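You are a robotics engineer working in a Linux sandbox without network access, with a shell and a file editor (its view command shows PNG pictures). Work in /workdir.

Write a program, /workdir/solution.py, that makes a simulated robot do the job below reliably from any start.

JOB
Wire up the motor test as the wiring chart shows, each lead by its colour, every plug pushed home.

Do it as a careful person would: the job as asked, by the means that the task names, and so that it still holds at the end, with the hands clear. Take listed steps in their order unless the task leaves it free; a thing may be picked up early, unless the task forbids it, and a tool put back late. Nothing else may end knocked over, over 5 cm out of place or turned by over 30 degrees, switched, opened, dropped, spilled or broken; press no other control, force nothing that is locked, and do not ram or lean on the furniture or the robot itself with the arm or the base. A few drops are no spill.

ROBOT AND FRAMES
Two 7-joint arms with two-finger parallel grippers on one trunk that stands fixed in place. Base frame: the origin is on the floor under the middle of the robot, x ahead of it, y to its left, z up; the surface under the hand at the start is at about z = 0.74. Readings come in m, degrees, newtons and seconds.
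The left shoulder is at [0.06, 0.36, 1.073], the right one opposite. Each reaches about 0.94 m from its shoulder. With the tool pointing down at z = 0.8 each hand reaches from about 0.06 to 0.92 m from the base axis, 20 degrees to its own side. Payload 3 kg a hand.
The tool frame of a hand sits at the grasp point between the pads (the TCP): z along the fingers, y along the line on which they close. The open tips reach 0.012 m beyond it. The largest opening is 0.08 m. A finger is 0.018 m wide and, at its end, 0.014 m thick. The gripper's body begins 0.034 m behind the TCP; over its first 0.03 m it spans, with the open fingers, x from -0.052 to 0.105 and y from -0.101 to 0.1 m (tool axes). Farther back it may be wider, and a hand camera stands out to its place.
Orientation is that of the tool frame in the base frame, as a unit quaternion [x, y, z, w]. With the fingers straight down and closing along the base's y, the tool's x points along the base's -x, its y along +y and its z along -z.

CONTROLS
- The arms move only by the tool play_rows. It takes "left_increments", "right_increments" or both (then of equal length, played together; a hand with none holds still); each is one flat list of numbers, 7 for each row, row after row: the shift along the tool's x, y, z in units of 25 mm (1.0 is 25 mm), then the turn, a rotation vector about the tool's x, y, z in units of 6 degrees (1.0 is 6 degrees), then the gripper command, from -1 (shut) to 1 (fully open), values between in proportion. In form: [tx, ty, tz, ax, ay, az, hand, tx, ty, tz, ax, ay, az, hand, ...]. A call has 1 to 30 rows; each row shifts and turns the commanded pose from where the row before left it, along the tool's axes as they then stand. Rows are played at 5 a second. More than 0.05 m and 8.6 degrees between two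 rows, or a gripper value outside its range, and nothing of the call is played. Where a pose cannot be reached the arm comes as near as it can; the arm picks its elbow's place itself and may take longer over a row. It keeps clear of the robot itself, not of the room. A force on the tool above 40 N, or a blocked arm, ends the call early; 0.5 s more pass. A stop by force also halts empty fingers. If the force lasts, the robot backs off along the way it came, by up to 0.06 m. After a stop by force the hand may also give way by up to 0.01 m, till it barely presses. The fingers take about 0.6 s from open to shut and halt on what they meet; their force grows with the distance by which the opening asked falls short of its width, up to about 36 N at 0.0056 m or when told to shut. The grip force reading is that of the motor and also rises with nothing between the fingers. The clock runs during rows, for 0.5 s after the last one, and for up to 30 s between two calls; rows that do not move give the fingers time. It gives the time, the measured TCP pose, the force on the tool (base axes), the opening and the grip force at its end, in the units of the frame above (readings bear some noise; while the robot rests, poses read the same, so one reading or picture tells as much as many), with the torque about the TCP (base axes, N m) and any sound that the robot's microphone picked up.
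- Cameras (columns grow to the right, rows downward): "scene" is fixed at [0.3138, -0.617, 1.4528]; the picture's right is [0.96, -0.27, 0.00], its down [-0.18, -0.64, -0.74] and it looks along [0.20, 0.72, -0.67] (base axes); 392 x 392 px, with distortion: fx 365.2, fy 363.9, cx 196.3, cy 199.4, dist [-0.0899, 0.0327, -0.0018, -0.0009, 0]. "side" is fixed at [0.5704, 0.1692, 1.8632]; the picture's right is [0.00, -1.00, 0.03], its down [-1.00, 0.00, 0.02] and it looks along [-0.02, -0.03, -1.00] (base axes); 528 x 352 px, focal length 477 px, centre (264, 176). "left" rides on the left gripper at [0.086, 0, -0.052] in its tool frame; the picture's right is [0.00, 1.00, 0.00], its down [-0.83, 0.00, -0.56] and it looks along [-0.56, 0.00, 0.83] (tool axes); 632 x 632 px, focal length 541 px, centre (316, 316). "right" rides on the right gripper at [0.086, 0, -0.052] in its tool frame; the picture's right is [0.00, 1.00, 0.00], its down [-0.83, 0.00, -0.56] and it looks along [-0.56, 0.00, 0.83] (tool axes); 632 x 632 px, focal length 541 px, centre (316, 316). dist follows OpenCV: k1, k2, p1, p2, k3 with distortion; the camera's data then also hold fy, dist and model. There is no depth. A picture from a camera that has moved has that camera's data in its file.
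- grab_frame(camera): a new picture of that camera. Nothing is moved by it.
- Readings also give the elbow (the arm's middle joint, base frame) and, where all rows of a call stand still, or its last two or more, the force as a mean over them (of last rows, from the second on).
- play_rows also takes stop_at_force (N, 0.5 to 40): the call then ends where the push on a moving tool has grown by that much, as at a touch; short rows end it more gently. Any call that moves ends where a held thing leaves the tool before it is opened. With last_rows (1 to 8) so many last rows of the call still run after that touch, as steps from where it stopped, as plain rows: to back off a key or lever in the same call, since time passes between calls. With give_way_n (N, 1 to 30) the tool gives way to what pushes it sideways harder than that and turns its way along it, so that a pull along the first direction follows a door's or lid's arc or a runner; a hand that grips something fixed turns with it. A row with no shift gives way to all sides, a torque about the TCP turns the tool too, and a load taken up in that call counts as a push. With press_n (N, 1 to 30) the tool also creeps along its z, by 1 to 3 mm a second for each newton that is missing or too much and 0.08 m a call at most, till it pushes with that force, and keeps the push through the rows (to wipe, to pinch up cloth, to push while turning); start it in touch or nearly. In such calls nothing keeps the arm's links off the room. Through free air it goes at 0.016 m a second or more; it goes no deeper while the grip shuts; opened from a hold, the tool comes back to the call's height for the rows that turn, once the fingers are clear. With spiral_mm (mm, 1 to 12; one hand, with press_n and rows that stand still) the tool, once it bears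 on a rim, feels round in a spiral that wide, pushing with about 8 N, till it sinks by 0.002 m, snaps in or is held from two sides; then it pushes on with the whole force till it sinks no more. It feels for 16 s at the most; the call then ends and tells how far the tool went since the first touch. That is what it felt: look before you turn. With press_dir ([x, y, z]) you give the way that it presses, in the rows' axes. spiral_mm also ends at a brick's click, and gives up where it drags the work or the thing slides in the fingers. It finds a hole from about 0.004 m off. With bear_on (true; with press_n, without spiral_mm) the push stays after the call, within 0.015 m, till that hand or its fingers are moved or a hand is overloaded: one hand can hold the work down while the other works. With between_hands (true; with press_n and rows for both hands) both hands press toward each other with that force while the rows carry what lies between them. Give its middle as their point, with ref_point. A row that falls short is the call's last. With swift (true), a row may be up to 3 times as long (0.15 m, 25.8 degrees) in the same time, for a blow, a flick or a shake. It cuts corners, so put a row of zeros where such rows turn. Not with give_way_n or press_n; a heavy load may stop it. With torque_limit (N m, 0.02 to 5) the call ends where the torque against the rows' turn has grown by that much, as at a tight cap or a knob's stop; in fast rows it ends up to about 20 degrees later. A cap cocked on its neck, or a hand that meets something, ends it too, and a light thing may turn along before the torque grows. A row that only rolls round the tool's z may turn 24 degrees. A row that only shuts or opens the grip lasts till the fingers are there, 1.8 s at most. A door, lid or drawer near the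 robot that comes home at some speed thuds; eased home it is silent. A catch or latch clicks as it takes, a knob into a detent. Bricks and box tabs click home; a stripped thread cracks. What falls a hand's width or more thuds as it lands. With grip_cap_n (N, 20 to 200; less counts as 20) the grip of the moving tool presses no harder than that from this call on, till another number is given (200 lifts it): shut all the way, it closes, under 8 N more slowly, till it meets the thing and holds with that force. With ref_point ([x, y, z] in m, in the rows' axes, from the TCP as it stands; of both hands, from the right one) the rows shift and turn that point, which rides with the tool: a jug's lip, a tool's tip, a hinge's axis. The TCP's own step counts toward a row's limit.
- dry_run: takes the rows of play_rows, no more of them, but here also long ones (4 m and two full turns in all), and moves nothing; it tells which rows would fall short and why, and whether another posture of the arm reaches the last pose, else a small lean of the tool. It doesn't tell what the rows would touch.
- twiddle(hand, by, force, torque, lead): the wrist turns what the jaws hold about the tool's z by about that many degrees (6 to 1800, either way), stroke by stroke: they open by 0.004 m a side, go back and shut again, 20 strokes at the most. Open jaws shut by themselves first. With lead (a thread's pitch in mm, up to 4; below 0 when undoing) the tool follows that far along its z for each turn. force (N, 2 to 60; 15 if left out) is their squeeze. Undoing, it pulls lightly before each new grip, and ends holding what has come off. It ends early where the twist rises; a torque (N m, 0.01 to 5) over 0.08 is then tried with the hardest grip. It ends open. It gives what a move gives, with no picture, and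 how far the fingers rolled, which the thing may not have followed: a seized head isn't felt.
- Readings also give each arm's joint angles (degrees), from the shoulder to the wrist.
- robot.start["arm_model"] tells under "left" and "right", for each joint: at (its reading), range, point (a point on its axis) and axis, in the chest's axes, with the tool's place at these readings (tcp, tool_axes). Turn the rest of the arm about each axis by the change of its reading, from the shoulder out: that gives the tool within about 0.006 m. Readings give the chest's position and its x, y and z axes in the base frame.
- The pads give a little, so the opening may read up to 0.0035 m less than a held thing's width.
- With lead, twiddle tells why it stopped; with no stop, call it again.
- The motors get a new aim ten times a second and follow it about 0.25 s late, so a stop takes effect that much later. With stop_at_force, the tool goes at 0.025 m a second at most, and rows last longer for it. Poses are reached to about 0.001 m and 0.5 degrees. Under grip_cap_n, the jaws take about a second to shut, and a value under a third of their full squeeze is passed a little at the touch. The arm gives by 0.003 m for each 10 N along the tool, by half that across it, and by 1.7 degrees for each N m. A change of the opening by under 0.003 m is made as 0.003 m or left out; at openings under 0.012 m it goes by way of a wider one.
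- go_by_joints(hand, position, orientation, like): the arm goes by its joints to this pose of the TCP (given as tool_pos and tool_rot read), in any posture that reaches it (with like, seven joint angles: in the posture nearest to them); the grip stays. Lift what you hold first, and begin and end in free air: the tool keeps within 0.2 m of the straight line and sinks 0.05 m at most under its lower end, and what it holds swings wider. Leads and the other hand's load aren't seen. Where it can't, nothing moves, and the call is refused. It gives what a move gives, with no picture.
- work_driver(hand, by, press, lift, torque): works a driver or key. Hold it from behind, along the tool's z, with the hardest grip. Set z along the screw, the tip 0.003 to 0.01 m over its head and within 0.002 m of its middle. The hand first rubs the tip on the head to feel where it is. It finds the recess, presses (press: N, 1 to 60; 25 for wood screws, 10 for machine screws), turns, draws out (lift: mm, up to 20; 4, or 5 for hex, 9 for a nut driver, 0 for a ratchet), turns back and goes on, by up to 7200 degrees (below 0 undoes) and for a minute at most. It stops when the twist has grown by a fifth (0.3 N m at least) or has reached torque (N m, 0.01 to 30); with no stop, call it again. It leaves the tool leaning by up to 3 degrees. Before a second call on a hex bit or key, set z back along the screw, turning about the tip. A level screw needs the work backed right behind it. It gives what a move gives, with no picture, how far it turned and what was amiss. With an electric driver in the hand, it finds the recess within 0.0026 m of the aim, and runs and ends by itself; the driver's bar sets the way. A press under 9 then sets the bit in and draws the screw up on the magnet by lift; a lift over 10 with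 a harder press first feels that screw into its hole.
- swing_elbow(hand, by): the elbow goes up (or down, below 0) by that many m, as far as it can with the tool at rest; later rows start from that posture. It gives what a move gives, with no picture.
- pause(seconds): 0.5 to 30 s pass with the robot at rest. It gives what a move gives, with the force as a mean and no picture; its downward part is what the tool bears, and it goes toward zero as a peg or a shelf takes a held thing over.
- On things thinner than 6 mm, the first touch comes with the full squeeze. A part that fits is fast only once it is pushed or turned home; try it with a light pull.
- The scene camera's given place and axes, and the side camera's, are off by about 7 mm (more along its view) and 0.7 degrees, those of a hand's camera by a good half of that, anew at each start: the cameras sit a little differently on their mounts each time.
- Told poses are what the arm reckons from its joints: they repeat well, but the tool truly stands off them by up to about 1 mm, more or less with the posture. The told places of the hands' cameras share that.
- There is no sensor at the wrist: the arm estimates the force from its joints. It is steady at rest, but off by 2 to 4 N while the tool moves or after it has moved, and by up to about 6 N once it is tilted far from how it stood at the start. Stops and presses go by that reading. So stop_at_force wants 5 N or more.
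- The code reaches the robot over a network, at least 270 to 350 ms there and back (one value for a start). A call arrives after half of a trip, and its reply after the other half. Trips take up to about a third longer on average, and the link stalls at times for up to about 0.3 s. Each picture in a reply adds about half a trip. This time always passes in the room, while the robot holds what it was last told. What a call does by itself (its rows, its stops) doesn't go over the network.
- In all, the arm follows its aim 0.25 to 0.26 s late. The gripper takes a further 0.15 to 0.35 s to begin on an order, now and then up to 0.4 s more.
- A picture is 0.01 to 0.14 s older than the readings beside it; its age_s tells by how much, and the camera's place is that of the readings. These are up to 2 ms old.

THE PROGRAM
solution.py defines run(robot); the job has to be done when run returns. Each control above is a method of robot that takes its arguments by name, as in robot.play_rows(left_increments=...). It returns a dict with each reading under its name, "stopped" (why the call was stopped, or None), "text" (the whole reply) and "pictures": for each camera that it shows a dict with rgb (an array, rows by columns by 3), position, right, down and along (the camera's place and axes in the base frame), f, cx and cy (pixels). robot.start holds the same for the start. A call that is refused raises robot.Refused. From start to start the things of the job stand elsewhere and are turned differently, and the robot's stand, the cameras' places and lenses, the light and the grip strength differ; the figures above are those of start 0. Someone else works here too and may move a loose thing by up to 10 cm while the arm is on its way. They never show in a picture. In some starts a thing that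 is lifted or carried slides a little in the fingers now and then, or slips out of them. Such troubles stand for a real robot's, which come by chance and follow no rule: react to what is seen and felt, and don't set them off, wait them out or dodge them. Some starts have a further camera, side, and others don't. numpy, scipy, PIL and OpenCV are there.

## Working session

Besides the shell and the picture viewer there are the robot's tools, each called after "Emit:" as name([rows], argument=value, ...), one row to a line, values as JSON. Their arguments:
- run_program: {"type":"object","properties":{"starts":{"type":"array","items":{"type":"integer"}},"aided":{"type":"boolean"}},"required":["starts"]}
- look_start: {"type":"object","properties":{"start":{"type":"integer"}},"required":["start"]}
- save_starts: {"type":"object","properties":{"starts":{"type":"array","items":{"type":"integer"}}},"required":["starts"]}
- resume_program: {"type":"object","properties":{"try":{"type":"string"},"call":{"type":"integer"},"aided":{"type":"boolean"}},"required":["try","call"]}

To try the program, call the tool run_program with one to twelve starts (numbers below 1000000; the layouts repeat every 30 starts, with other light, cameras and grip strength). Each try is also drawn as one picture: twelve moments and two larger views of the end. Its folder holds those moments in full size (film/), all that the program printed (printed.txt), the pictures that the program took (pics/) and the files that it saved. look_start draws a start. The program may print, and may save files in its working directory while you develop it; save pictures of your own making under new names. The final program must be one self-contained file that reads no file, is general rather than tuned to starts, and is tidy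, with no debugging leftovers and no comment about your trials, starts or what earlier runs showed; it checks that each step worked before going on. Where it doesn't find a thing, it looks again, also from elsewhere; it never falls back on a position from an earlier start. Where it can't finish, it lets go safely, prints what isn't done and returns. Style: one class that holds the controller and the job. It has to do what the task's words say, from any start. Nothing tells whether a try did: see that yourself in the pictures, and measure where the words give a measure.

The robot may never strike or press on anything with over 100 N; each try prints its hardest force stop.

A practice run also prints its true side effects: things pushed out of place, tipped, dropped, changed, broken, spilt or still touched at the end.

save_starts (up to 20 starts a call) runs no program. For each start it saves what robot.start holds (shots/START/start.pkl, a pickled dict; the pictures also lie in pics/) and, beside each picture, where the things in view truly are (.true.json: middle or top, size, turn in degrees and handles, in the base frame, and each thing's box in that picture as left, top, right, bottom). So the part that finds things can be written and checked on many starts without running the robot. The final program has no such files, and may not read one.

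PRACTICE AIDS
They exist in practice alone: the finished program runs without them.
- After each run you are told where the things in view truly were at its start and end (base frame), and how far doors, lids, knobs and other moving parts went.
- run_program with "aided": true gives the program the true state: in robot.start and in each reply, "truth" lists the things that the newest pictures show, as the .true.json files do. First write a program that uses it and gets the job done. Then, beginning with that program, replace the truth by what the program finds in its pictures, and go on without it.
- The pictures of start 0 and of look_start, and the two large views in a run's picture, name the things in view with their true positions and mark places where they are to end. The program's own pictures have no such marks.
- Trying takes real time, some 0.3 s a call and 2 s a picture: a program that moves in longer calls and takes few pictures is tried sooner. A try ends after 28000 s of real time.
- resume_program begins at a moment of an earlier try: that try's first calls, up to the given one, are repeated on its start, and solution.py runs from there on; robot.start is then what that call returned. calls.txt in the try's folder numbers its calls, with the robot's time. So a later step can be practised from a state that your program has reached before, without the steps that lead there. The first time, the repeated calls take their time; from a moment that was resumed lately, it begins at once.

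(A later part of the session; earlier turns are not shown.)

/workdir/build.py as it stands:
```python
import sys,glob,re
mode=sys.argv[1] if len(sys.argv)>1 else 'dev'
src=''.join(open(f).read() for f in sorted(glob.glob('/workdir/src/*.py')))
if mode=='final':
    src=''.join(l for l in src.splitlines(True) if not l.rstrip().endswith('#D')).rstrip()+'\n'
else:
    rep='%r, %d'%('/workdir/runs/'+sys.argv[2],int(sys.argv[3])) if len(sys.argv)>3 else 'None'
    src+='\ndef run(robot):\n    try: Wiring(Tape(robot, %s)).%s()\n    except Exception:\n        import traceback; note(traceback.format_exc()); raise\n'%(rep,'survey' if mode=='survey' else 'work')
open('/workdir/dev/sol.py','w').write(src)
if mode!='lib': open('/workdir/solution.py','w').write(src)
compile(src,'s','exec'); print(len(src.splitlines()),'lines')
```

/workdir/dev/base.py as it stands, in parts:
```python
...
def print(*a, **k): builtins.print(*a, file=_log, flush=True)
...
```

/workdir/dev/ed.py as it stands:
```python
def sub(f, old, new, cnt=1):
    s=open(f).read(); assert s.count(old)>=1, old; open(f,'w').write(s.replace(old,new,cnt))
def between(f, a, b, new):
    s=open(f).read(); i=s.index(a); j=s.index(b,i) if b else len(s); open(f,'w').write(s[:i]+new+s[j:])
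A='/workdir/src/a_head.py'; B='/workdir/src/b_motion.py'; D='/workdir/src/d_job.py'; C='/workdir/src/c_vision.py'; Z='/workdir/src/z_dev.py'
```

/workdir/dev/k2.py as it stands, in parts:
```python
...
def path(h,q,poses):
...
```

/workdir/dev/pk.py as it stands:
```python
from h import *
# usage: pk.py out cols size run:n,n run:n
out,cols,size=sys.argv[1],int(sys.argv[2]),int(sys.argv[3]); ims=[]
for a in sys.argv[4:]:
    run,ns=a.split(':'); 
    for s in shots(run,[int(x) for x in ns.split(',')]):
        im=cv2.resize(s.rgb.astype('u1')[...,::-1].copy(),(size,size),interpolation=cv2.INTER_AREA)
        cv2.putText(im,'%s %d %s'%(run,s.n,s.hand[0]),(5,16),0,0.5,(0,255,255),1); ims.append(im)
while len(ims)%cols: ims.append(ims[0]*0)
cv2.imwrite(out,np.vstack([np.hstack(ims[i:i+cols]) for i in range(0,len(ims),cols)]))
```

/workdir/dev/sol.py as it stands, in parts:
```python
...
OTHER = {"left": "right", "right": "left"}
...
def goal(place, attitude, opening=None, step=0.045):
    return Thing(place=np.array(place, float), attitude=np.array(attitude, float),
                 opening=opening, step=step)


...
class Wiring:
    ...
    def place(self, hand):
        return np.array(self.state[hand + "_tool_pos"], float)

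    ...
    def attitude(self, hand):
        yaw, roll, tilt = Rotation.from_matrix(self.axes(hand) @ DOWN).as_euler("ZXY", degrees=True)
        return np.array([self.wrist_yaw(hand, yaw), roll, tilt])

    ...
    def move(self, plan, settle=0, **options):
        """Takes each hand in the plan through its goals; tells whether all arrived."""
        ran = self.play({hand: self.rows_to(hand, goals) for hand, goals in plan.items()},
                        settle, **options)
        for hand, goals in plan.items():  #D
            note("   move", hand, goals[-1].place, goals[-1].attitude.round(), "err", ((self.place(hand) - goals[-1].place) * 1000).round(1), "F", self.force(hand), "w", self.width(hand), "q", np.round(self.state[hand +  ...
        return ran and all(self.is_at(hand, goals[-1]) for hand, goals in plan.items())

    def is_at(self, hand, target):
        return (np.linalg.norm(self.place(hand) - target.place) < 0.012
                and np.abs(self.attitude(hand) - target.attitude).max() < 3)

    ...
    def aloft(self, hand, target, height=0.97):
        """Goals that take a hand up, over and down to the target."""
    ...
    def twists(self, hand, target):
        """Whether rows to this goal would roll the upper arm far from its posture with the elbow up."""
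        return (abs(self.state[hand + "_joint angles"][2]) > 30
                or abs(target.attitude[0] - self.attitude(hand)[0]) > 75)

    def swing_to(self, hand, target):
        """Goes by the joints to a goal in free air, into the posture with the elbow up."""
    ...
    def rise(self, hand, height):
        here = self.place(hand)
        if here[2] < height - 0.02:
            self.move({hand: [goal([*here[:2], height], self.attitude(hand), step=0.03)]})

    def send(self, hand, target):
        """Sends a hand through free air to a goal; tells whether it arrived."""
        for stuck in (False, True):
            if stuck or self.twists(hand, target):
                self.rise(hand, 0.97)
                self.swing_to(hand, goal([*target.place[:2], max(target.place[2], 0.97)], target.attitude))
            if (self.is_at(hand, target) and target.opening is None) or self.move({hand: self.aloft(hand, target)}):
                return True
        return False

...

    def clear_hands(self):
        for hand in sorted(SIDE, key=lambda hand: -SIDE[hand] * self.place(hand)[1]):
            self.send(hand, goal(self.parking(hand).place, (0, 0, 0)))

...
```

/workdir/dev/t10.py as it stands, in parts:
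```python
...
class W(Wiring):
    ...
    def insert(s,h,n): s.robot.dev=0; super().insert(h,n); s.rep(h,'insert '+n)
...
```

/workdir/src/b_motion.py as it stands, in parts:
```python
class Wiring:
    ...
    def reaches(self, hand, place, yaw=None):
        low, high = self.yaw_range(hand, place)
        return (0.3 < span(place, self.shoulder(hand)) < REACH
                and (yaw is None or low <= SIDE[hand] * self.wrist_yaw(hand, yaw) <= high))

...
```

```bash
cd /workdir && cat > /tmp/e4.py <<'E'
import sys; sys.path.insert(0,'/workdir/dev')
from ed import *
sub(B,"[2]) > 30\n","[2]) > 22\n")
sub(B,"self.attitude(hand)[0]) > 75)","self.attitude(hand)[0]) > 60)")
between(B,"    def send(self","    def clear_hands",'''    def send(self, hand, target, by_joints=False):
        """Sends a hand through free air to a goal; tells whether it arrived."""
        for stuck in (False, True):
            if stuck or by_joints or self.twists(hand, target):
                self.rise(hand, 0.97)
                self.swing_to(hand, goal([*target.place[:2], max(target.place[2], 0.97)], target.attitude))
            if (self.is_at(hand, target) and target.opening is None) or self.move({hand: self.aloft(hand, target)}):
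                return True
        return False

    def visit(self, hand, target):
        """Sends one hand out of the way and the other to a goal; tells whether that one arrived."""
        parking = self.parking(OTHER[hand])
        self.send(OTHER[hand], parking, not self.is_at(OTHER[hand], parking))
        return self.send(hand, target)

''')
E
python3 /tmp/e4.py && python3 build.py dev && cd dev && (python3 t10.py 1; python3 t10.py 2) 2>&1 | grep -v '^[0-9] \|not plugged: \[\]\|pick.*dev' | cut -c1-200 | head -30
```

```text
1379 lines
   pick right {'left': 999, 'right': 12} q4 [ 0.36 -0.29  0.86] [ 12 -11   0 172   0  19 -31] 
   pick left {'left': 11, 'right': 999} q4 [0.32 0.21 0.86] [ 30 -12   0 173   0  19 -14] 
   insert voltmeter NEG left {'left': 54, 'right': 999} q4 [0.47 0.01 0.87] [  41   16    0  130    0   34 -139] dev 0.21
```

```bash
cd /workdir && sed -i 's/return (0.3 < span(place/return (0.31 < span(place/' src/b_motion.py && python3 build.py dev
```

```text
1379 lines
```

Emit:
run_program(starts=[0,1,3,7], aided=true)

```text
start 0: the program ran to its end; ended at 1138 s after 564 calls; force stops 0; side effects: none; picture: runs/018_start0/film.png
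truly, at the start (base frame, m): red lead middle [0.726, 0.484, 0.742]; red plug middle [0.602, 0.433, 0.746], turned -59.0 degrees; red plug middle [0.623, 0.399, 0.746], turned -59.0 degrees; yellow lead middle [0.561, -0.293, 0.742]; yellow plug middle [0.443, -0.228, 0.746], turned -110.0 degrees; yellow plug middle [0.429, -0.266, 0.746], turned -110.0 degrees; blue lead middle [0.673, 0.565, 0.752]; blue plug middle [0.559, 0.538, 0.746], turned -76.0 degrees; blue plug middle [0.569, 0.499, 0.746], turned -76.0 degrees; black lead middle [0.733, -0.154, 0.742]; black plug middle [0.599, -0.154, 0.746], turned -81.0 degrees; black plug middle [0.605, -0.194, 0.746], turned -81.0 degrees; green lead middle [0.551, 0.154, 0.742]; green plug middle [0.44, 0.23, 0.746], turned -116.0 degrees; green plug middle [0.423, 0.193, 0.746], turned -116.0 degrees; purple lead middle [0.667, -0.231, 0.742]
truly, at the end (base frame, m): red lead middle [0.659, 0.143, 0.816]; red plug middle [0.674, 0.173, 0.821], turned 97.0 degrees; red plug middle [0.695, 0.094, 0.801], turned -64.0 degrees; yellow lead middle [0.634, 0.042, 0.819]; yellow plug middle [0.695, 0.046, 0.801], turned -53.0 degrees; yellow plug middle [0.674, -0.078, 0.801], turned 94.0 degrees; blue lead middle [0.573, 0.026, 0.81]; blue plug middle [0.674, -0.022, 0.801], turned 104.0 degrees; blue plug middle [0.593, 0.06, 0.783], turned 169.0 degrees; black lead middle [0.665, 0.213, 0.82]; black plug middle [0.673, 0.243, 0.821], turned -167.0 degrees; black plug middle [0.593, 0.25, 0.783], turned 119.0 degrees; green lead middle [0.443, -0.02, 0.789]; green plug middle [0.499, -0.073, 0.801], turned 22.0 degrees; green plug middle [0.533, 0.06, 0.783], turned 114.0 degrees; purple lead middle [0.487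, 0.111, 0.8]
not plugged: [] set()

start 1: the program ran to its end; ended at 372 s after 177 calls; force stops 0; side effects: none; picture: runs/018_start1/film.png
truly, at the start (base frame, m): red lead middle [0.563, 0.351, 0.742]; red plug middle [0.439, 0.302, 0.746], turned -60.0 degrees; red plug middle [0.459, 0.267, 0.746], turned -60.0 degrees; yellow lead middle [0.733, -0.451, 0.742]; yellow plug middle [0.631, -0.363, 0.746], turned -122.0 degrees; yellow plug middle [0.61, -0.396, 0.746], turned -122.0 degrees; blue lead middle [0.734, 0.477, 0.742]; blue plug middle [0.6, 0.472, 0.746], turned -79.0 degrees; blue plug middle [0.608, 0.433, 0.746], turned -79.0 degrees; black lead middle [0.595, -0.187, 0.742]; black plug middle [0.463, -0.161, 0.746], turned -92.0 degrees; black plug middle [0.462, -0.201, 0.746], turned -92.0 degrees; green lead middle [0.695, 0.21, 0.742]; green plug middle [0.585, 0.286, 0.746], turned -116.0 degrees; green plug middle [0.567, 0.25, 0.746], turned -116.0 degrees; purple lead middle [0.544, -0.293, 0.742]
truly, at the end (base frame, m): red lead middle [0.563, 0.351, 0.742]; red plug middle [0.439, 0.302, 0.746], turned -60.0 degrees; red plug middle [0.459, 0.267, 0.746], turned -60.0 degrees; yellow lead middle [0.733, -0.451, 0.742]; yellow plug middle [0.631, -0.363, 0.746], turned -122.0 degrees; yellow plug middle [0.61, -0.396, 0.746], turned -122.0 degrees; blue lead middle [0.734, 0.477, 0.742]; blue plug middle [0.6, 0.472, 0.746], turned -79.0 degrees; blue plug middle [0.608, 0.433, 0.746], turned -79.0 degrees; black lead middle [0.595, -0.186, 0.742]; black plug middle [0.463, -0.161, 0.746], turned -92.0 degrees; black plug middle [0.462, -0.201, 0.746], turned -92.0 degrees; green lead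 middle [0.518, -0.116, 0.791]; green plug middle [0.432, -0.155, 0.746], turned 154.0 degrees; green plug middle [0.528, -0.135, 0.801], turned -9.0 degrees; purple lead middle [0.544, -0.293, 0.742]
not plugged: ['supply NEG', 'stand A', 'supply POS', 'switch IN', 'switch OUT', 'ammeter POS', 'ammeter NEG', 'stand B', 'stand D', 'stand C', 'voltmeter NEG'] set()

start 3: the program ran to its end; ended at 1093 s after 556 calls; force stops 0; side effects: none; picture: runs/018_start3/film.png
truly, at the start (base frame, m): red lead middle [0.737, 0.339, 0.743]; red plug middle [0.604, 0.328, 0.746], turned -81.0 degrees; red plug middle [0.612, 0.289, 0.746], turned -77.0 degrees; yellow lead middle [0.63, -0.406, 0.742]; yellow plug middle [0.496, -0.414, 0.746], turned -78.0 degrees; yellow plug middle [0.504, -0.453, 0.746], turned -78.0 degrees; blue lead middle [0.654, 0.375, 0.743]; blue plug middle [0.519, 0.394, 0.746], turned -90.0 degrees; blue plug middle [0.524, 0.354, 0.746], turned -88.0 degrees; black lead middle [0.579, -0.244, 0.742]; black plug middle [0.447, -0.278, 0.746], turned -51.0 degrees; black plug middle [0.472, -0.309, 0.746], turned -51.0 degrees; green lead middle [0.614, 0.198, 0.742]; green plug middle [0.491, 0.234, 0.746], turned -109.0 degrees; green plug middle [0.477, 0.195, 0.746], turned -109.0 degrees; purple lead middle [0.739, -0.331, 0.742]
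truly, at the end (base frame, m): red lead middle [0.653, 0.045, 0.826]; red plug middle [0.695, -0.006, 0.801], turned 166.0 degrees; red plug middle [0.673, 0.073, 0.821], turned -99.0 degrees; yellow lead middle [0.612, -0.116, 0.818]; yellow plug middle [0.695, -0.054, 0.801], turned -80.0 degrees; yellow plug middle [0.683, -0.188, 0.801], turned 93.0 degrees; blue lead middle [0.602, -0.17, 0.799]; blue plug middle [0.681, -0.132, 0.801], turned -96.0 degrees; blue plug middle [0.584, -0.061, 0.783], turned 177.0 degrees; black lead middle [0.622, 0.086, 0.801]; black plug middle [0.675, 0.143, 0.821], turned 21.0 degrees; black plug middle [0.591, 0.129, 0.783], turned 26.0 degrees; green lead middle [0.438, -0.078, 0.791]; green plug middle [0.524, -0.059, 0.783], turned 113.0 degrees; green plug middle [0.458, -0.172, 0.801], turned -166.0 degrees; purple lead middle [0.508, -0.023, 0.799]
not plugged: [] set()

start 7: the program ran to its end; ended at 570 s after 271 calls; force stops 0; side effects: mt purple lead b is still touched; mt purple lead is still touched; picture: runs/018_start7/film.png
truly, at the start (base frame, m): red lead middle [0.596, 0.38, 0.742]; red plug middle [0.468, 0.339, 0.746], turned -64.0 degrees; red plug middle [0.486, 0.303, 0.746], turned -64.0 degrees; yellow lead middle [0.692, -0.356, 0.743]; yellow plug middle [0.558, -0.34, 0.746], turned -87.0 degrees; yellow plug middle [0.56, -0.38, 0.746], turned -87.0 degrees; blue lead middle [0.627, 0.456, 0.742]; blue plug middle [0.494, 0.427, 0.746], turned -61.0 degrees; blue plug middle [0.514, 0.393, 0.746], turned -61.0 degrees; black lead middle [0.618, -0.284, 0.742]; black plug middle [0.498, -0.223, 0.746], turned -108.0 degrees; black plug middle [0.485, -0.261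, 0.746], turned -108.0 degrees; green lead middle [0.609, 0.149, 0.742]; green plug middle [0.504, 0.233, 0.746], turned -120.0 degrees; green plug middle [0.484, 0.198, 0.746], turned -120.0 degrees; purple lead middle [0.78, -0.344, 0.743]
truly, at the end (base frame, m): red lead middle [0.596, 0.38, 0.742]; red plug middle [0.468, 0.339, 0.746], turned -64.0 degrees; red plug middle [0.486, 0.303, 0.746], turned -64.0 degrees; yellow lead middle [0.685, -0.315, 0.745]; yellow plug middle [0.557, -0.325, 0.746], turned 88.0 degrees; yellow plug middle [0.56, -0.363, 0.746], turned 114.0 degrees; blue lead middle [0.627, 0.456, 0.742]; blue plug middle [0.494, 0.427, 0.746], turned -61.0 degrees; blue plug middle [0.514, 0.393, 0.746], turned -61.0 degrees; black lead middle [0.618, -0.283, 0.742]; black plug middle [0.499, -0.223, 0.746], turned -108.0 degrees; black plug middle [0.485, -0.262, 0.746], turned -108.0 degrees; green lead middle [0.513, 0.164, 0.786]; green plug middle [0.432, 0.19, 0.801], turned -33.0 degrees; green plug middle [0.575, 0.014, 0.783], turned 103.0 degrees; purple lead middle [0.455, 0.345, 0.962]
not plugged: ['supply NEG', 'stand A', 'supply POS', 'switch IN', 'switch OUT', 'ammeter POS', 'ammeter NEG', 'stand B', 'stand C'] set()
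```

```bash
cd /workdir; cat > dev/lg.sh <<'E'
#!/bin/bash
# usage: lg.sh run from to [pattern to drop]
awk -v a=$2 -v b=$3 '$1+0>=a && $1+0<=b' /workdir/runs/$1/log.txt | grep -v "${4:- box \|dots\|chart\|{.bla}" | cut -c1-${5:-190}
E
chmod +x dev/lg.sh; for s in 0 1 3 7; do echo == $s; grep 'home\|SETBACK\|STOP\|sweep\|cable\|REFUSED\|Error' runs/018_start$s/log.txt | cut -c1-120; done
```

```text
== 0
 45   97 home stand D True [-1.8  0.  16.1]
 83  173 home voltmeter POS True [-1.4 -0.2 16. ]
119  246 home voltmeter NEG True [-0.6 -0.2 15.3]
152  314 home stand C True [-1.   0.6 16.2]
190  392 home stand A True [-1.5 -0.3 15.4]
275  540 SETBACK the black plug did not find the socket supply NEG
317  632 home supply NEG True [ 0.1 -0.1 15.6]
350  703 home stand B True [-0.5  0.6 14.8]
395  794 home ammeter NEG True [ 0.1  0.  15.9]
419  848 cable black offset 7.7 1.0 0.96
419  848 sweep [ 0.6756  0.7373 -0.    ] 0.014 0.022603053616555686
434  872 home supply POS True [-0.9  0.3 16.3]
473  951 home switch IN True [-0.8 -0.2 16.7]
510 1029 home ammeter POS True [-0.3 -0.2 15.4]
555 1117 home switch OUT True [-1.3  0.2 15.9]
== 1
 36   74 SETBACK the pin of the green plug was missed
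 39   83 STOP stopped in row 7 (left hand): the force on the tool changed by as much as was asked; the commanded pose no
 40   85 STOP stopped in row 3 (left hand): the force on the tool changed by as much as was asked; the commanded pose no
116  248 home voltmeter POS True [ 0.3 -0.2 19.3]
145  308 SETBACK no green plug could be found and taken
170  358 SETBACK no green plug could be found and taken
== 3
 46   94 home stand D True [-2.3  0.4 16.9]
 87  177 home voltmeter POS True [-2.   0.6 17.3]
124  252 home voltmeter NEG True [-0.5  0.  16.2]
165  333 home stand C True [-2.2 -0.4 17. ]
197  403 home stand A True [-1.2 -0.5 15.8]
267  516 SETBACK the black plug did not find the socket supply NEG
311  606 home supply NEG True [-1.2  0.1 16.4]
343  675 home stand B True [-2.3 -0.4 16.5]
381  746 home ammeter NEG True [-1.3  0.4 15.9]
428  841 home supply POS True [-2.9  0.3 17.2]
467  918 home switch IN True [-1.2  0.3 17.3]
507  997 home ammeter POS True [-1.8  0.3 15.8]
547 1074 home switch OUT True [-1.2  0.4 16.5]
== 7
 47   94 home stand D True [-1.1  0.4 15.3]
 88  175 home voltmeter POS True [-0.3 -0.2 15.1]
126  250 home voltmeter NEG True [-1.6 -0.  16.1]
154  309 SETBACK the socket stand C was not where it had been
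197  399 SETBACK the socket stand C was not where it had been
241  500 SETBACK the socket stand C was not where it had been
```

```bash
cd /workdir && dev/lg.sh 018_start0 212 276 '   move\|fingers\|swing' 150 | head -50;  dev/lg.sh 018_start3 225 240 '   move\|fingers\|swing' 150; cd dev; python3 pk.py ../v/a.png 4 470 $(python3 - <<'E'
import re
for r,a,b in(('018_start0',195,232),('018_start3',200,238)):
    ns=[l.split()[0] for l in open('/workdir/runs/%s/log.txt'%r) if ' held ' in l and a<=int(l.split()[0])<=b]
    print(r+':'+','.join(ns[:4]),end=' ')
E
)
```

```text
214  448 grasp black left [0.3795 0.105  0.7552] [51.  0.  0.] cost 1.3 score 0.90 [0.3795 0.105  0.746 ] -129 TRUE [([0.376, 0.1, 0.748], -182.0, 79)
220  460 held 1 score 0.72 sides 0.30 face 1.00 front [13.8 -0.4  7.8] slant 88.8 TRUE [[5.6, 0.3, 6.8, -23.0, 114]]
225  469 held 15 score 0.41 sides 0.82 face 0.14 front [ 1.7 -0.5 21.1] slant -0.0 TRUE [[1.7, -0.4, 12.7, -22.0, 114]]
229  479 insert supply NEG left yaw -177.7255536183555
232  487 held 1 score 0.65 sides 0.33 face 0.87 front [ 0.7 -1.1 22.6] slant -0.0 TRUE [[2.2, -0.1, 13.5, -77.0, 9]]
232  487 ring [-1.7  1.1  0. ] 0.45
234  489 held 1 score 0.67 sides 0.27 face 0.94 front [ 0.4 -1.6 22.5] slant -0.0 TRUE [[1.7, 0.2, 13.2, -77.0, 9]]
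234  489 ring [-0.2  0.   0. ] 0.40
237  494 peck (0, 0) start [0.1 0.2 3. ] end [ 1.  -0.  -0.3] depth 0.3 F [-3.3  1.1  9.8]
240  497 peck (0, 0) start [0.1 0.  4. ] end [ 1.3  0.1 -0.1] depth 0.4 F [-5.   2.2 11.4]
244  502 peck (1.3, 0) start [0.1 0.6 2.8] end [ 0.7  0.3 -0.4] depth 0.7 F [-3.3  1.2  9.8]
248  507 peck (-1.3, 0) start [ 0.  -0.6  3.7] end [ 0.5 -0.3 -0.8] depth 1.1 F [-3.1  0.1  9.4]
252  511 peck (0, 1.4) start [0.2 0.6 3.9] end [ 0.9  0.5 -1. ] depth 1.3 F [-4.6  2.9  9.7]
255  515 peck (0, -1.4) start [0.  0.2 3.1] end [-0.2  0.4 -1.2] depth 1.6 F [-4.6  0.   8.7]
258  519 peck (2.6, 0) start [-0.3 -0.1  3.8] end [-0.2 -0.2 -1. ] depth 1.4 F [-3.5  1.6  8.3]
261  523 peck (-2.6, 0) start [-0.   0.3  4.3] end [ 0.6 -0.4 -1.3] depth 1.6 F [-4.   1.3  9.9]
265  528 peck (1.3, 1.4) start [0.  0.2 2.3] end [-0.1  0.4 -1.4] depth 1.8 F [-4.2  0.6  7.7]
268  532 peck (-1.3, -1.4) start [-0.5  0.3  3.8] end [ 0.8 -0.9 -1.3] depth 1.6 F [-2.6  0.7  7.6]
271  535 peck (1.3, -1.4) start [-0.  -0.4  3. ] end [ 0.1 -0.3 -1.3] depth 1.7 F [-4.6  1.   9. ]
274  539 peck (-1.3, 1.4) start [ 0.3 -0.3  2.6] end [ 0.5 -0.1 -1.4] depth 1.7 F [-2.2 -1.   6.9]
275  540 SETBACK the black plug did not find the socket supply NEG
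276  542 spot [0.38  0.14  0.746] cost 0.0 room 0.128 apart 0.345 anchor 0.239
226  466 held 1 score 0.59 sides 0.27 face 0.81 front [ 0.4  1.2 23.3] slant -0.0 TRUE [[3.5, -0.1, 12.9, -168.0, 18]]
226  466 ring [ 0.  -0.4  0. ] 0.41
228  469 peck (0, 0) start [0.1 0.1 2.6] end [ 0.4  0.1 -2.2] depth 2.2 F [-3.   0.6  6.1]
229  471 peck (0, 0) start [0.1 0.1 2.6] end [ 0.8 -0.1 -2.4] depth 2.4 F [-3.1  1.3 11.6]
232  474 peck (0, 0) start [0.3 0.3 3.4] end [ 0.4 -0.4 -0.7] depth 3.1 F [-4.5 -0.2  8.9]
236  479 peck (1.3, 0) start [-0.2  0.2  3. ] end [ 0.5  0.2 -0.9] depth 3.3 F [-3.   2.6  9.2]
240  483 peck (-1.3, 0) start [0.5 0.1 3.5] end [ 0.6  0.5 -0.7] depth 3.1 F [-2.6  1.3  8.7]
```

View /workdir/v/a.png

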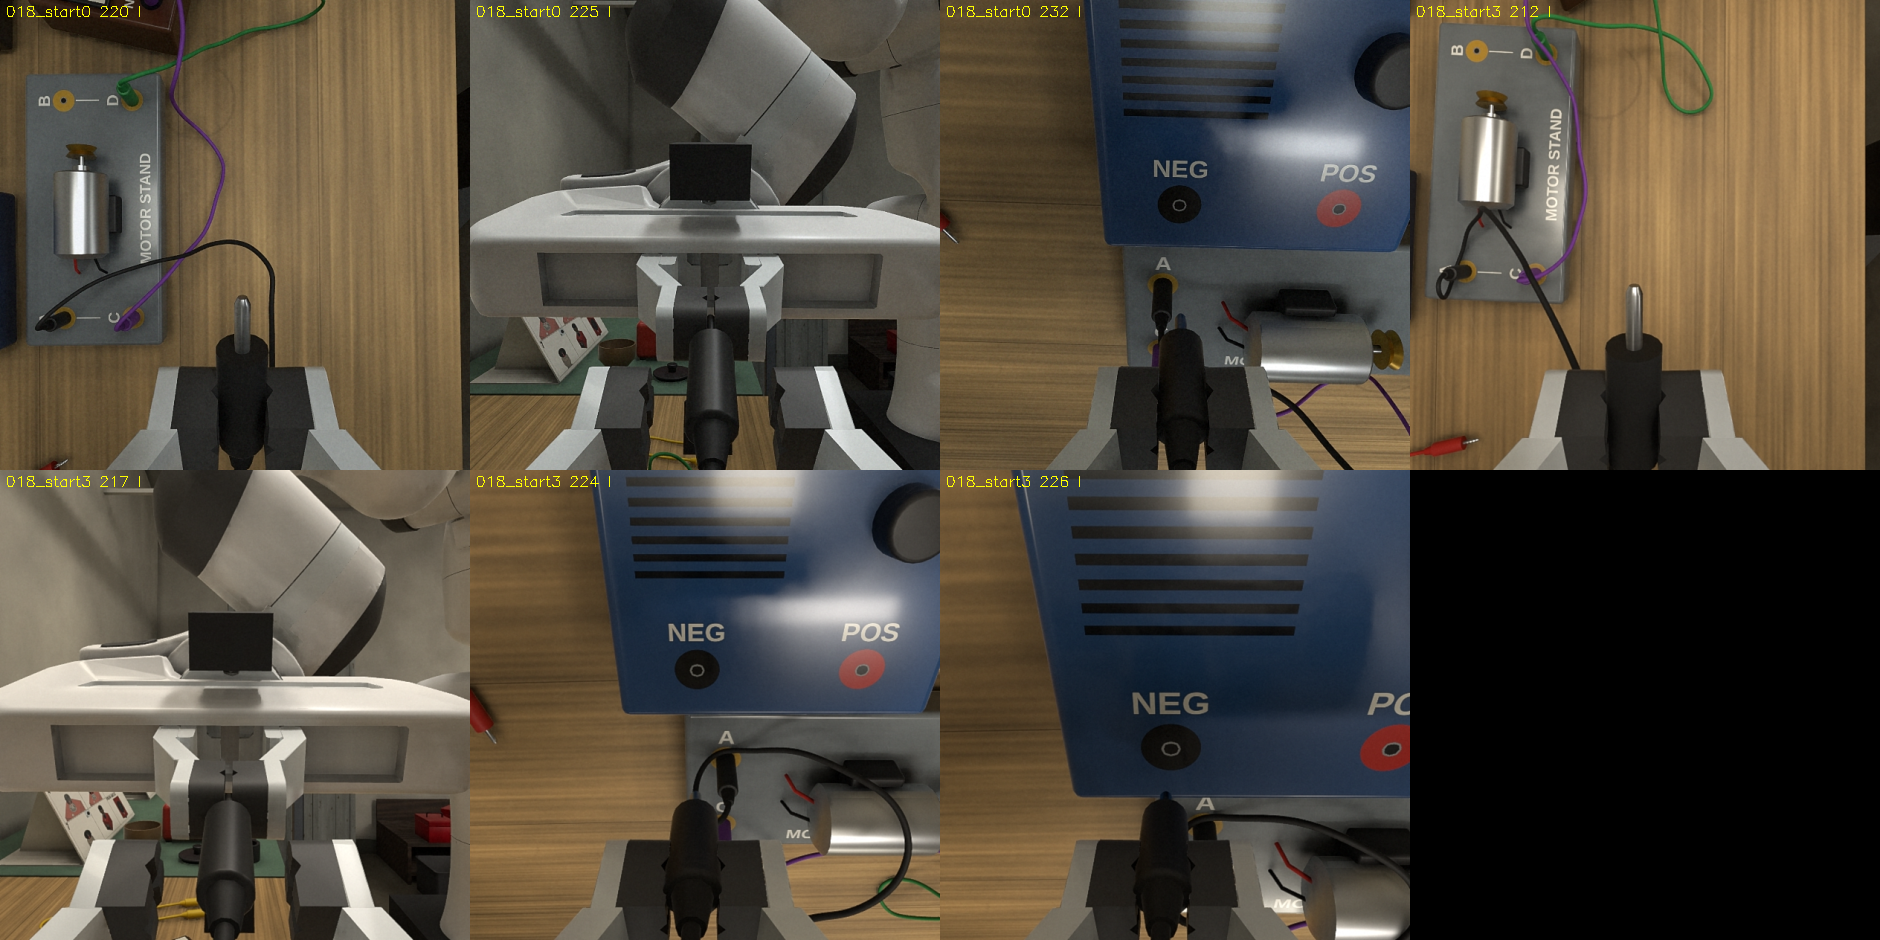

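```bash
cd /workdir; wc -l src/*.py; cat src/a_head.py src/b_motion.py
```

```text
  151 src/a_head.py
  179 src/b_motion.py
  396 src/c_vision.py
  603 src/d_job.py
   45 src/z_dev.py
 1374 total
"""Wires up the motor test as its wiring chart shows.

The hand cameras find the boxes, the leads and the chart. Each plug is picked off the table across
its barrel, turned in the air till it points along the fingers (the other hand holds its pin
meanwhile), aimed at its socket by sight and touch, and pressed home.

Lengths are in metres, angles in degrees. A hand's attitude is (yaw, roll, tilt) from "fingers down,
camera toward the robot". A plug is placed by the middle of its barrel's front face and by its axis,
which points to the tip of the pin.
"""
from itertools import combinations, product
from types import SimpleNamespace as Thing

import cv2
import numpy as np
from scipy.optimize import least_squares, minimize
from scipy.spatial import cKDTree
from scipy.spatial.transform import Rotation

SIDE = {"left": 1, "right": -1}
OTHER = {"left": "right", "right": "left"}
UP = np.array([0.0, 0.0, 1.0])
DOWN = np.diag([-1.0, 1.0, -1.0])
CAMERA_PLACE = np.array([0.0864, 0.0, -0.052])
CAMERA_AXIS = np.array([-0.5627, 0.0, 0.8267])
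TABLE = 0.74
RADIUS, BARREL, PIN = 0.006, 0.028, 0.014
LYING = TABLE + RADIUS
BITE = 0.0092           # how far beyond the TCP a barrel is taken from the table
PROUD = 0.021           # how far beyond the TCP a barrel's face stands for plugging
HANG = 0.47             # from the TCP down to the tip of a lead's other plug
REACH = 0.785           # from the shoulder, with the fingers down
TURNING_HEIGHT = 1.03

# Colours as chroma, (r - g, g - b) / (r + g + b), once the table is balanced to WOOD_RGB.
WOOD_RGB = np.array([1.25, 1.0, 0.675])
WOOD = np.array([0.082, 0.108])
LEADS = {"black": (0.02, 0.03), "red": (0.47, 0.045), "yellow": (0.105, 0.295),
         "blue": (-0.125, -0.215), "green": (-0.29, 0.245), "purple": (0.17, -0.21)}
# Paints of the boxes: chroma, and brightness as a share of the table's.
PAINTS = {"blue": (-0.13, -0.22, 0.6), "cream": (0.02, 0.07, 1.6), "black": (0.02, 0.03, 0.3),
          "brown": (0.17, 0.05, 0.5), "grey": (-0.015, 0.0, 0.95), "white": (0.015, 0.04, 1.7),
          "red": (0.47, 0.02, 0.8), "brass": (0.11, 0.24, 1.1)}
# Boxes in their own axes, x away from the reader. Areas are (x0, x1, y0, y1).
METER = dict(top=0.791, body=(-0.022, 0.1, -0.051, 0.051), humps=[],
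             marks=[("white", (0.037, 0.097, -0.043, 0.043))],
             sockets={"NEG": (0, 0.028, "black"), "POS": (0, -0.028, "red")})
BOXES = {
    "supply": dict(top=0.811, paint="blue", body=(-0.025, 0.101, -0.069, 0.069),
                   humps=[(0.827, (0.045, 0.073, -0.052, -0.024))],
                   marks=[("black", (0.047, 0.071, -0.049, -0.027))],
                   sockets={"NEG": (0, 0.035, "black"), "POS": (0, -0.035, "red")}),
    "switch": dict(top=0.791, paint="cream", body=(-0.025, 0.082, -0.044, 0.044),
                   humps=[(0.805, (0.036, 0.06, -0.016, 0.016))],
                   marks=[("black", (0.039, 0.057, -0.013, 0.013)),
                          ("red", (0.042, 0.057, -0.001, 0.01))],
                   sockets={"IN": (0, 0.024, "brass"), "OUT": (0, -0.024, "brass")}),
    "ammeter": dict(METER, paint="black"),
    "voltmeter": dict(METER, paint="brown"),
    "stand": dict(top=0.773, paint="grey", body=(-0.054, 0.064, -0.121, 0.121), marks=[],
                  humps=[(0.825, (-0.02, 0.031, -0.06, 0.045))],
                  sockets={"A": (0.03, 0.095, "brass"), "B": (0.03, -0.095, "brass"),
                           "C": (-0.03, 0.095, "brass"), "D": (-0.03, -0.095, "brass")}),
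}
BACK_ROW = ["supply NEG", "supply POS", "switch IN", "switch OUT", "ammeter NEG", "ammeter POS"]


class Setback(Exception):
    """A step did not work."""


class Moved(Setback):
    """A box is not where it was."""


def unit(vector):
    return vector / (np.linalg.norm(vector, axis=-1, keepdims=True) + 1e-12)


def span(a, b):
    """Distance between two places as seen from above."""
    return float(np.hypot(a[0] - b[0], a[1] - b[1]))


def heading(angle):
    return np.array([np.cos(np.radians(angle)), np.sin(np.radians(angle)), 0.0])


def bearing(vector):
    return float(np.degrees(np.arctan2(vector[1], vector[0])))


def wrap(angle):
    return (angle + 180) % 360 - 180


def turned(yaw, roll=0.0, tilt=0.0):
    return Rotation.from_euler("ZXY", [yaw, roll, tilt], degrees=True).as_matrix()


def tool_axes(attitude):
    return turned(*attitude) @ DOWN


def goal(place, attitude, opening=None, step=0.045):
    return Thing(place=np.array(place, float), attitude=np.array(attitude, float),
                 opening=opening, step=step)


def lattice(xs, ys, z=0.0):
    x, y = np.meshgrid(xs, ys, indexing="ij")
    return np.stack([x, y, np.full(x.shape, z)], -1)


def within(points, area):
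    x, y = points[..., 0], points[..., 1]
    return (x > area[0]) & (x < area[1]) & (y > area[2]) & (y < area[3])


def pixels(view, points):
    local = (points - view.place) @ view.axes
    return local[..., :2] / np.maximum(local[..., 2:], 1e-3) * view.focal + view.centre


def on_plane(view, pixel, point, normal=UP):
    ray = view.axes @ np.append((np.asarray(pixel) - view.centre) / view.focal, 1.0)
    return view.place + ray * ((point - view.place) @ normal) / (ray @ normal)


def sample(image, where):
    """The image's values at pixel places of any shape; zero outside."""
    flat = np.asarray(where, "f4").reshape(-1, 2)
    padded = np.pad(flat, ((0, -len(flat) % 1024), (0, 0))).reshape(-1, 1024, 2)
    values = cv2.remap(image, padded, None, cv2.INTER_LINEAR)
    return values.reshape((-1,) + image.shape[2:])[:len(flat)].reshape(
        np.shape(where)[:-1] + image.shape[2:])


def blur(image, sigma):
    return cv2.GaussianBlur(np.asarray(image, "f4"), (0, 0), sigma)


def peaks(score, count, apart):
    """Indices of the highest separate maxima."""
    score = score.copy()
    for _ in range(count):
        i, j = np.unravel_index(score.argmax(), score.shape)
        yield i, j
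        score[max(i - apart, 0):i + apart, max(j - apart, 0):j + apart] = -np.inf


class Wiring:
    """The controller of both arms, and the job."""

    def __init__(self, robot):
        self.robot = robot
        self.state = robot.start
        self.opening = {hand: self.width(hand) for hand in SIDE}
        self.cameras = {}
        self.boxes = {}
        self.chart = {}
        self.overview = []
        self.home = {}
        self.held = {}
        self.laid = {}
        self.cables = {}
        self.clutter = np.zeros((0, 3))
        self.misses = []
        self.stuck = set()

    # ------------------------------------------------------------------ moving

    def place(self, hand):
        return np.array(self.state[hand + "_tool_pos"], float)

    def axes(self, hand):
        return Rotation.from_quat(self.state[hand + "_tool_rot"]).as_matrix()

    def attitude(self, hand):
        yaw, roll, tilt = Rotation.from_matrix(self.axes(hand) @ DOWN).as_euler("ZXY", degrees=True)
        return np.array([self.wrist_yaw(hand, yaw), roll, tilt])

    def width(self, hand):
        return self.state[hand + "_opening"]

    def force(self, hand):
        return np.array(self.state[hand + "_ft_force"], float)

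    @staticmethod
    def wrist_yaw(hand, yaw):
        """The same yaw, counted the way round that the wrist can turn."""
        return SIDE[hand] * ((SIDE[hand] * yaw + 237.5) % 360 - 237.5)

    @staticmethod
    def shoulder(hand):
        return np.array([0.06, 0.36 * SIDE[hand], 1.073])

    def yaw_range(self, hand, place):
        """The inward yaws that the wrist allows with the fingers down."""
        swing = -SIDE[hand] * bearing(place - self.shoulder(hand))
        return max(-192 - swing, -232), min(102 - swing, 117)

    def reaches(self, hand, place, yaw=None):
        low, high = self.yaw_range(hand, place)
        return (0.31 < span(place, self.shoulder(hand)) < REACH
                and (yaw is None or low <= SIDE[hand] * self.wrist_yaw(hand, yaw) <= high))

    def row(self, hand, shift=(0, 0, 0), turn=(0, 0, 0)):
        return [*(np.asarray(shift) / 0.025), *(np.asarray(turn) / 6), self.opening[hand] / 0.04 - 1]

    def rows_to(self, hand, goals):
        place, attitude, axes, rows = self.place(hand), self.attitude(hand), self.axes(hand), []
        for target in goals:
            if target.opening is not None:
                self.opening[hand] = target.opening
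            shift, turn = target.place - place, target.attitude - attitude
            angle = np.hypot(turn[0], turn[2]) + abs(turn[1])
            count = max(1, int(np.ceil(max(np.linalg.norm(shift) / target.step, angle / 8.3))))
            for k in range(1, count + 1):
                new = tool_axes(attitude + turn * k / count)
                rows.append(self.row(hand, axes.T @ shift / count,
                                     Rotation.from_matrix(axes.T @ new).as_rotvec(degrees=True)))
                axes = new
            place, attitude = target.place, target.attitude
        return rows

    def play(self, rows, settle=0, **options):
        """Plays the rows of one hand or both; tells whether all of them ran."""
        count = max(len(some) for some in rows.values()) + settle
        rows = {hand: some + [self.row(hand)] * (count - len(some)) for hand, some in rows.items()}
        for first in range(0, count, 30):
            flat = {hand + "_increments": [float(v) for row in some[first:first + 30] for v in row]
                    for hand, some in rows.items()}
            try:
                self.state = self.robot.play_rows(**flat, **options)
            except self.robot.Refused as refusal:
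                raise Setback(f"a move was refused: {refusal}") from None
            if self.state["stopped"]:
                note("STOP", self.state["stopped"][:260])  #D
                return False
        return True

    def move(self, plan, settle=0, **options):
        """Takes each hand in the plan through its goals; tells whether all arrived."""
        ran = self.play({hand: self.rows_to(hand, goals) for hand, goals in plan.items()},
                        settle, **options)
        for hand, goals in plan.items():  #D
            note("   move", hand, goals[-1].place, goals[-1].attitude.round(), "err", ((self.place(hand) - goals[-1].place) * 1000).round(1), "F", self.force(hand), "w", self.width(hand), "q", np.round(self.state[hand + "_joint angles"]).astype(int))  #D
        return ran and all(self.is_at(hand, goals[-1]) for hand, goals in plan.items())

    def is_at(self, hand, target):
        return (np.linalg.norm(self.place(hand) - target.place) < 0.012
                and np.abs(self.attitude(hand) - target.attitude).max() < 3)

    def must_move(self, plan, settle=0):
        if not self.move(plan, settle):
            raise Setback("an arm did not get where it was sent")

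    def set_fingers(self, hand, opening):
        self.opening[hand] = opening
        self.play({hand: [self.row(hand)] * 2})
        if opening == 0 and self.state[hand + "_grasp_force"] < 15:
            self.play({hand: [self.row(hand)] * 3})
        note("   fingers", hand, opening, self.width(hand), self.state[hand + "_grasp_force"])  #D
        return self.width(hand)

    def aloft(self, hand, target, height=0.97):
        """Goals that take a hand up, over and down to the target."""
        here, goals = self.place(hand), []
        if span(here, target.place) > 0.03 or np.abs(self.attitude(hand) - target.attitude).max() > 15:
            if here[2] < height - 0.02:
                goals.append(goal([*here[:2], height], self.attitude(hand)))
            if target.place[2] < height:
                goals.append(goal([*target.place[:2], height], target.attitude, target.opening))
        return goals + [target]

    @staticmethod
    def parking(hand):
        """Where a hand waits, out of the other one's way and turned so that it can help."""
        return goal([0.42, 0.48 * SIDE[hand], 1.1], (-90 * SIDE[hand], 0, 0))

    def twists(self, hand, target):
        """Whether rows to this goal would roll the upper arm far from its posture with the elbow up."""
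        return (abs(self.state[hand + "_joint angles"][2]) > 22
                or abs(target.attitude[0] - self.attitude(hand)[0]) > 60)

    def swing_to(self, hand, target):
        """Goes by the joints to a goal in free air, into the posture with the elbow up."""
        swing = -SIDE[hand] * bearing(target.place - self.shoulder(hand))
        try:
            self.state = self.robot.go_by_joints(
                hand=hand, position=target.place.tolist(),
                orientation=Rotation.from_matrix(tool_axes(target.attitude)).as_quat().tolist(),
                like=[swing, 0, 0, 130, 0, 50, float(swing + SIDE[hand] * target.attitude[0])])
            note("   swing", hand, target.place, target.attitude.round(), np.round(self.state[hand + "_joint angles"]).astype(int), self.state["stopped"])  #D
        except self.robot.Refused as refusal:
            note("SWING REFUSED", hand, target.place, target.attitude, refusal)  #D
            return False
        return self.is_at(hand, target)

    def rise(self, hand, height):
        here = self.place(hand)
        if here[2] < height - 0.02:
            self.move({hand: [goal([*here[:2], height], self.attitude(hand), step=0.03)]})

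    def send(self, hand, target, by_joints=False):
        """Sends a hand through free air to a goal; tells whether it arrived."""
        for stuck in (False, True):
            if stuck or by_joints or self.twists(hand, target):
                self.rise(hand, 0.97)
                self.swing_to(hand, goal([*target.place[:2], max(target.place[2], 0.97)], target.attitude))
            if (self.is_at(hand, target) and target.opening is None) or self.move({hand: self.aloft(hand, target)}):
                return True
        return False

    def visit(self, hand, target):
        """Sends one hand out of the way and the other to a goal; tells whether that one arrived."""
        parking = self.parking(OTHER[hand])
        self.send(OTHER[hand], parking, not self.is_at(OTHER[hand], parking))
        return self.send(hand, target)

    def clear_hands(self):
        for hand in sorted(SIDE, key=lambda hand: -SIDE[hand] * self.place(hand)[1]):
            self.send(hand, goal(self.parking(hand).place, (0, 0, 0)))

    @staticmethod
    def viewpoint(point, distance, yaw=0.0, tilt=22.0, opening=0.044):
        axes = tool_axes((yaw, 0, tilt))
        return goal(point - axes @ (CAMERA_AXIS * distance + CAMERA_PLACE), (yaw, 0, tilt), opening)
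```

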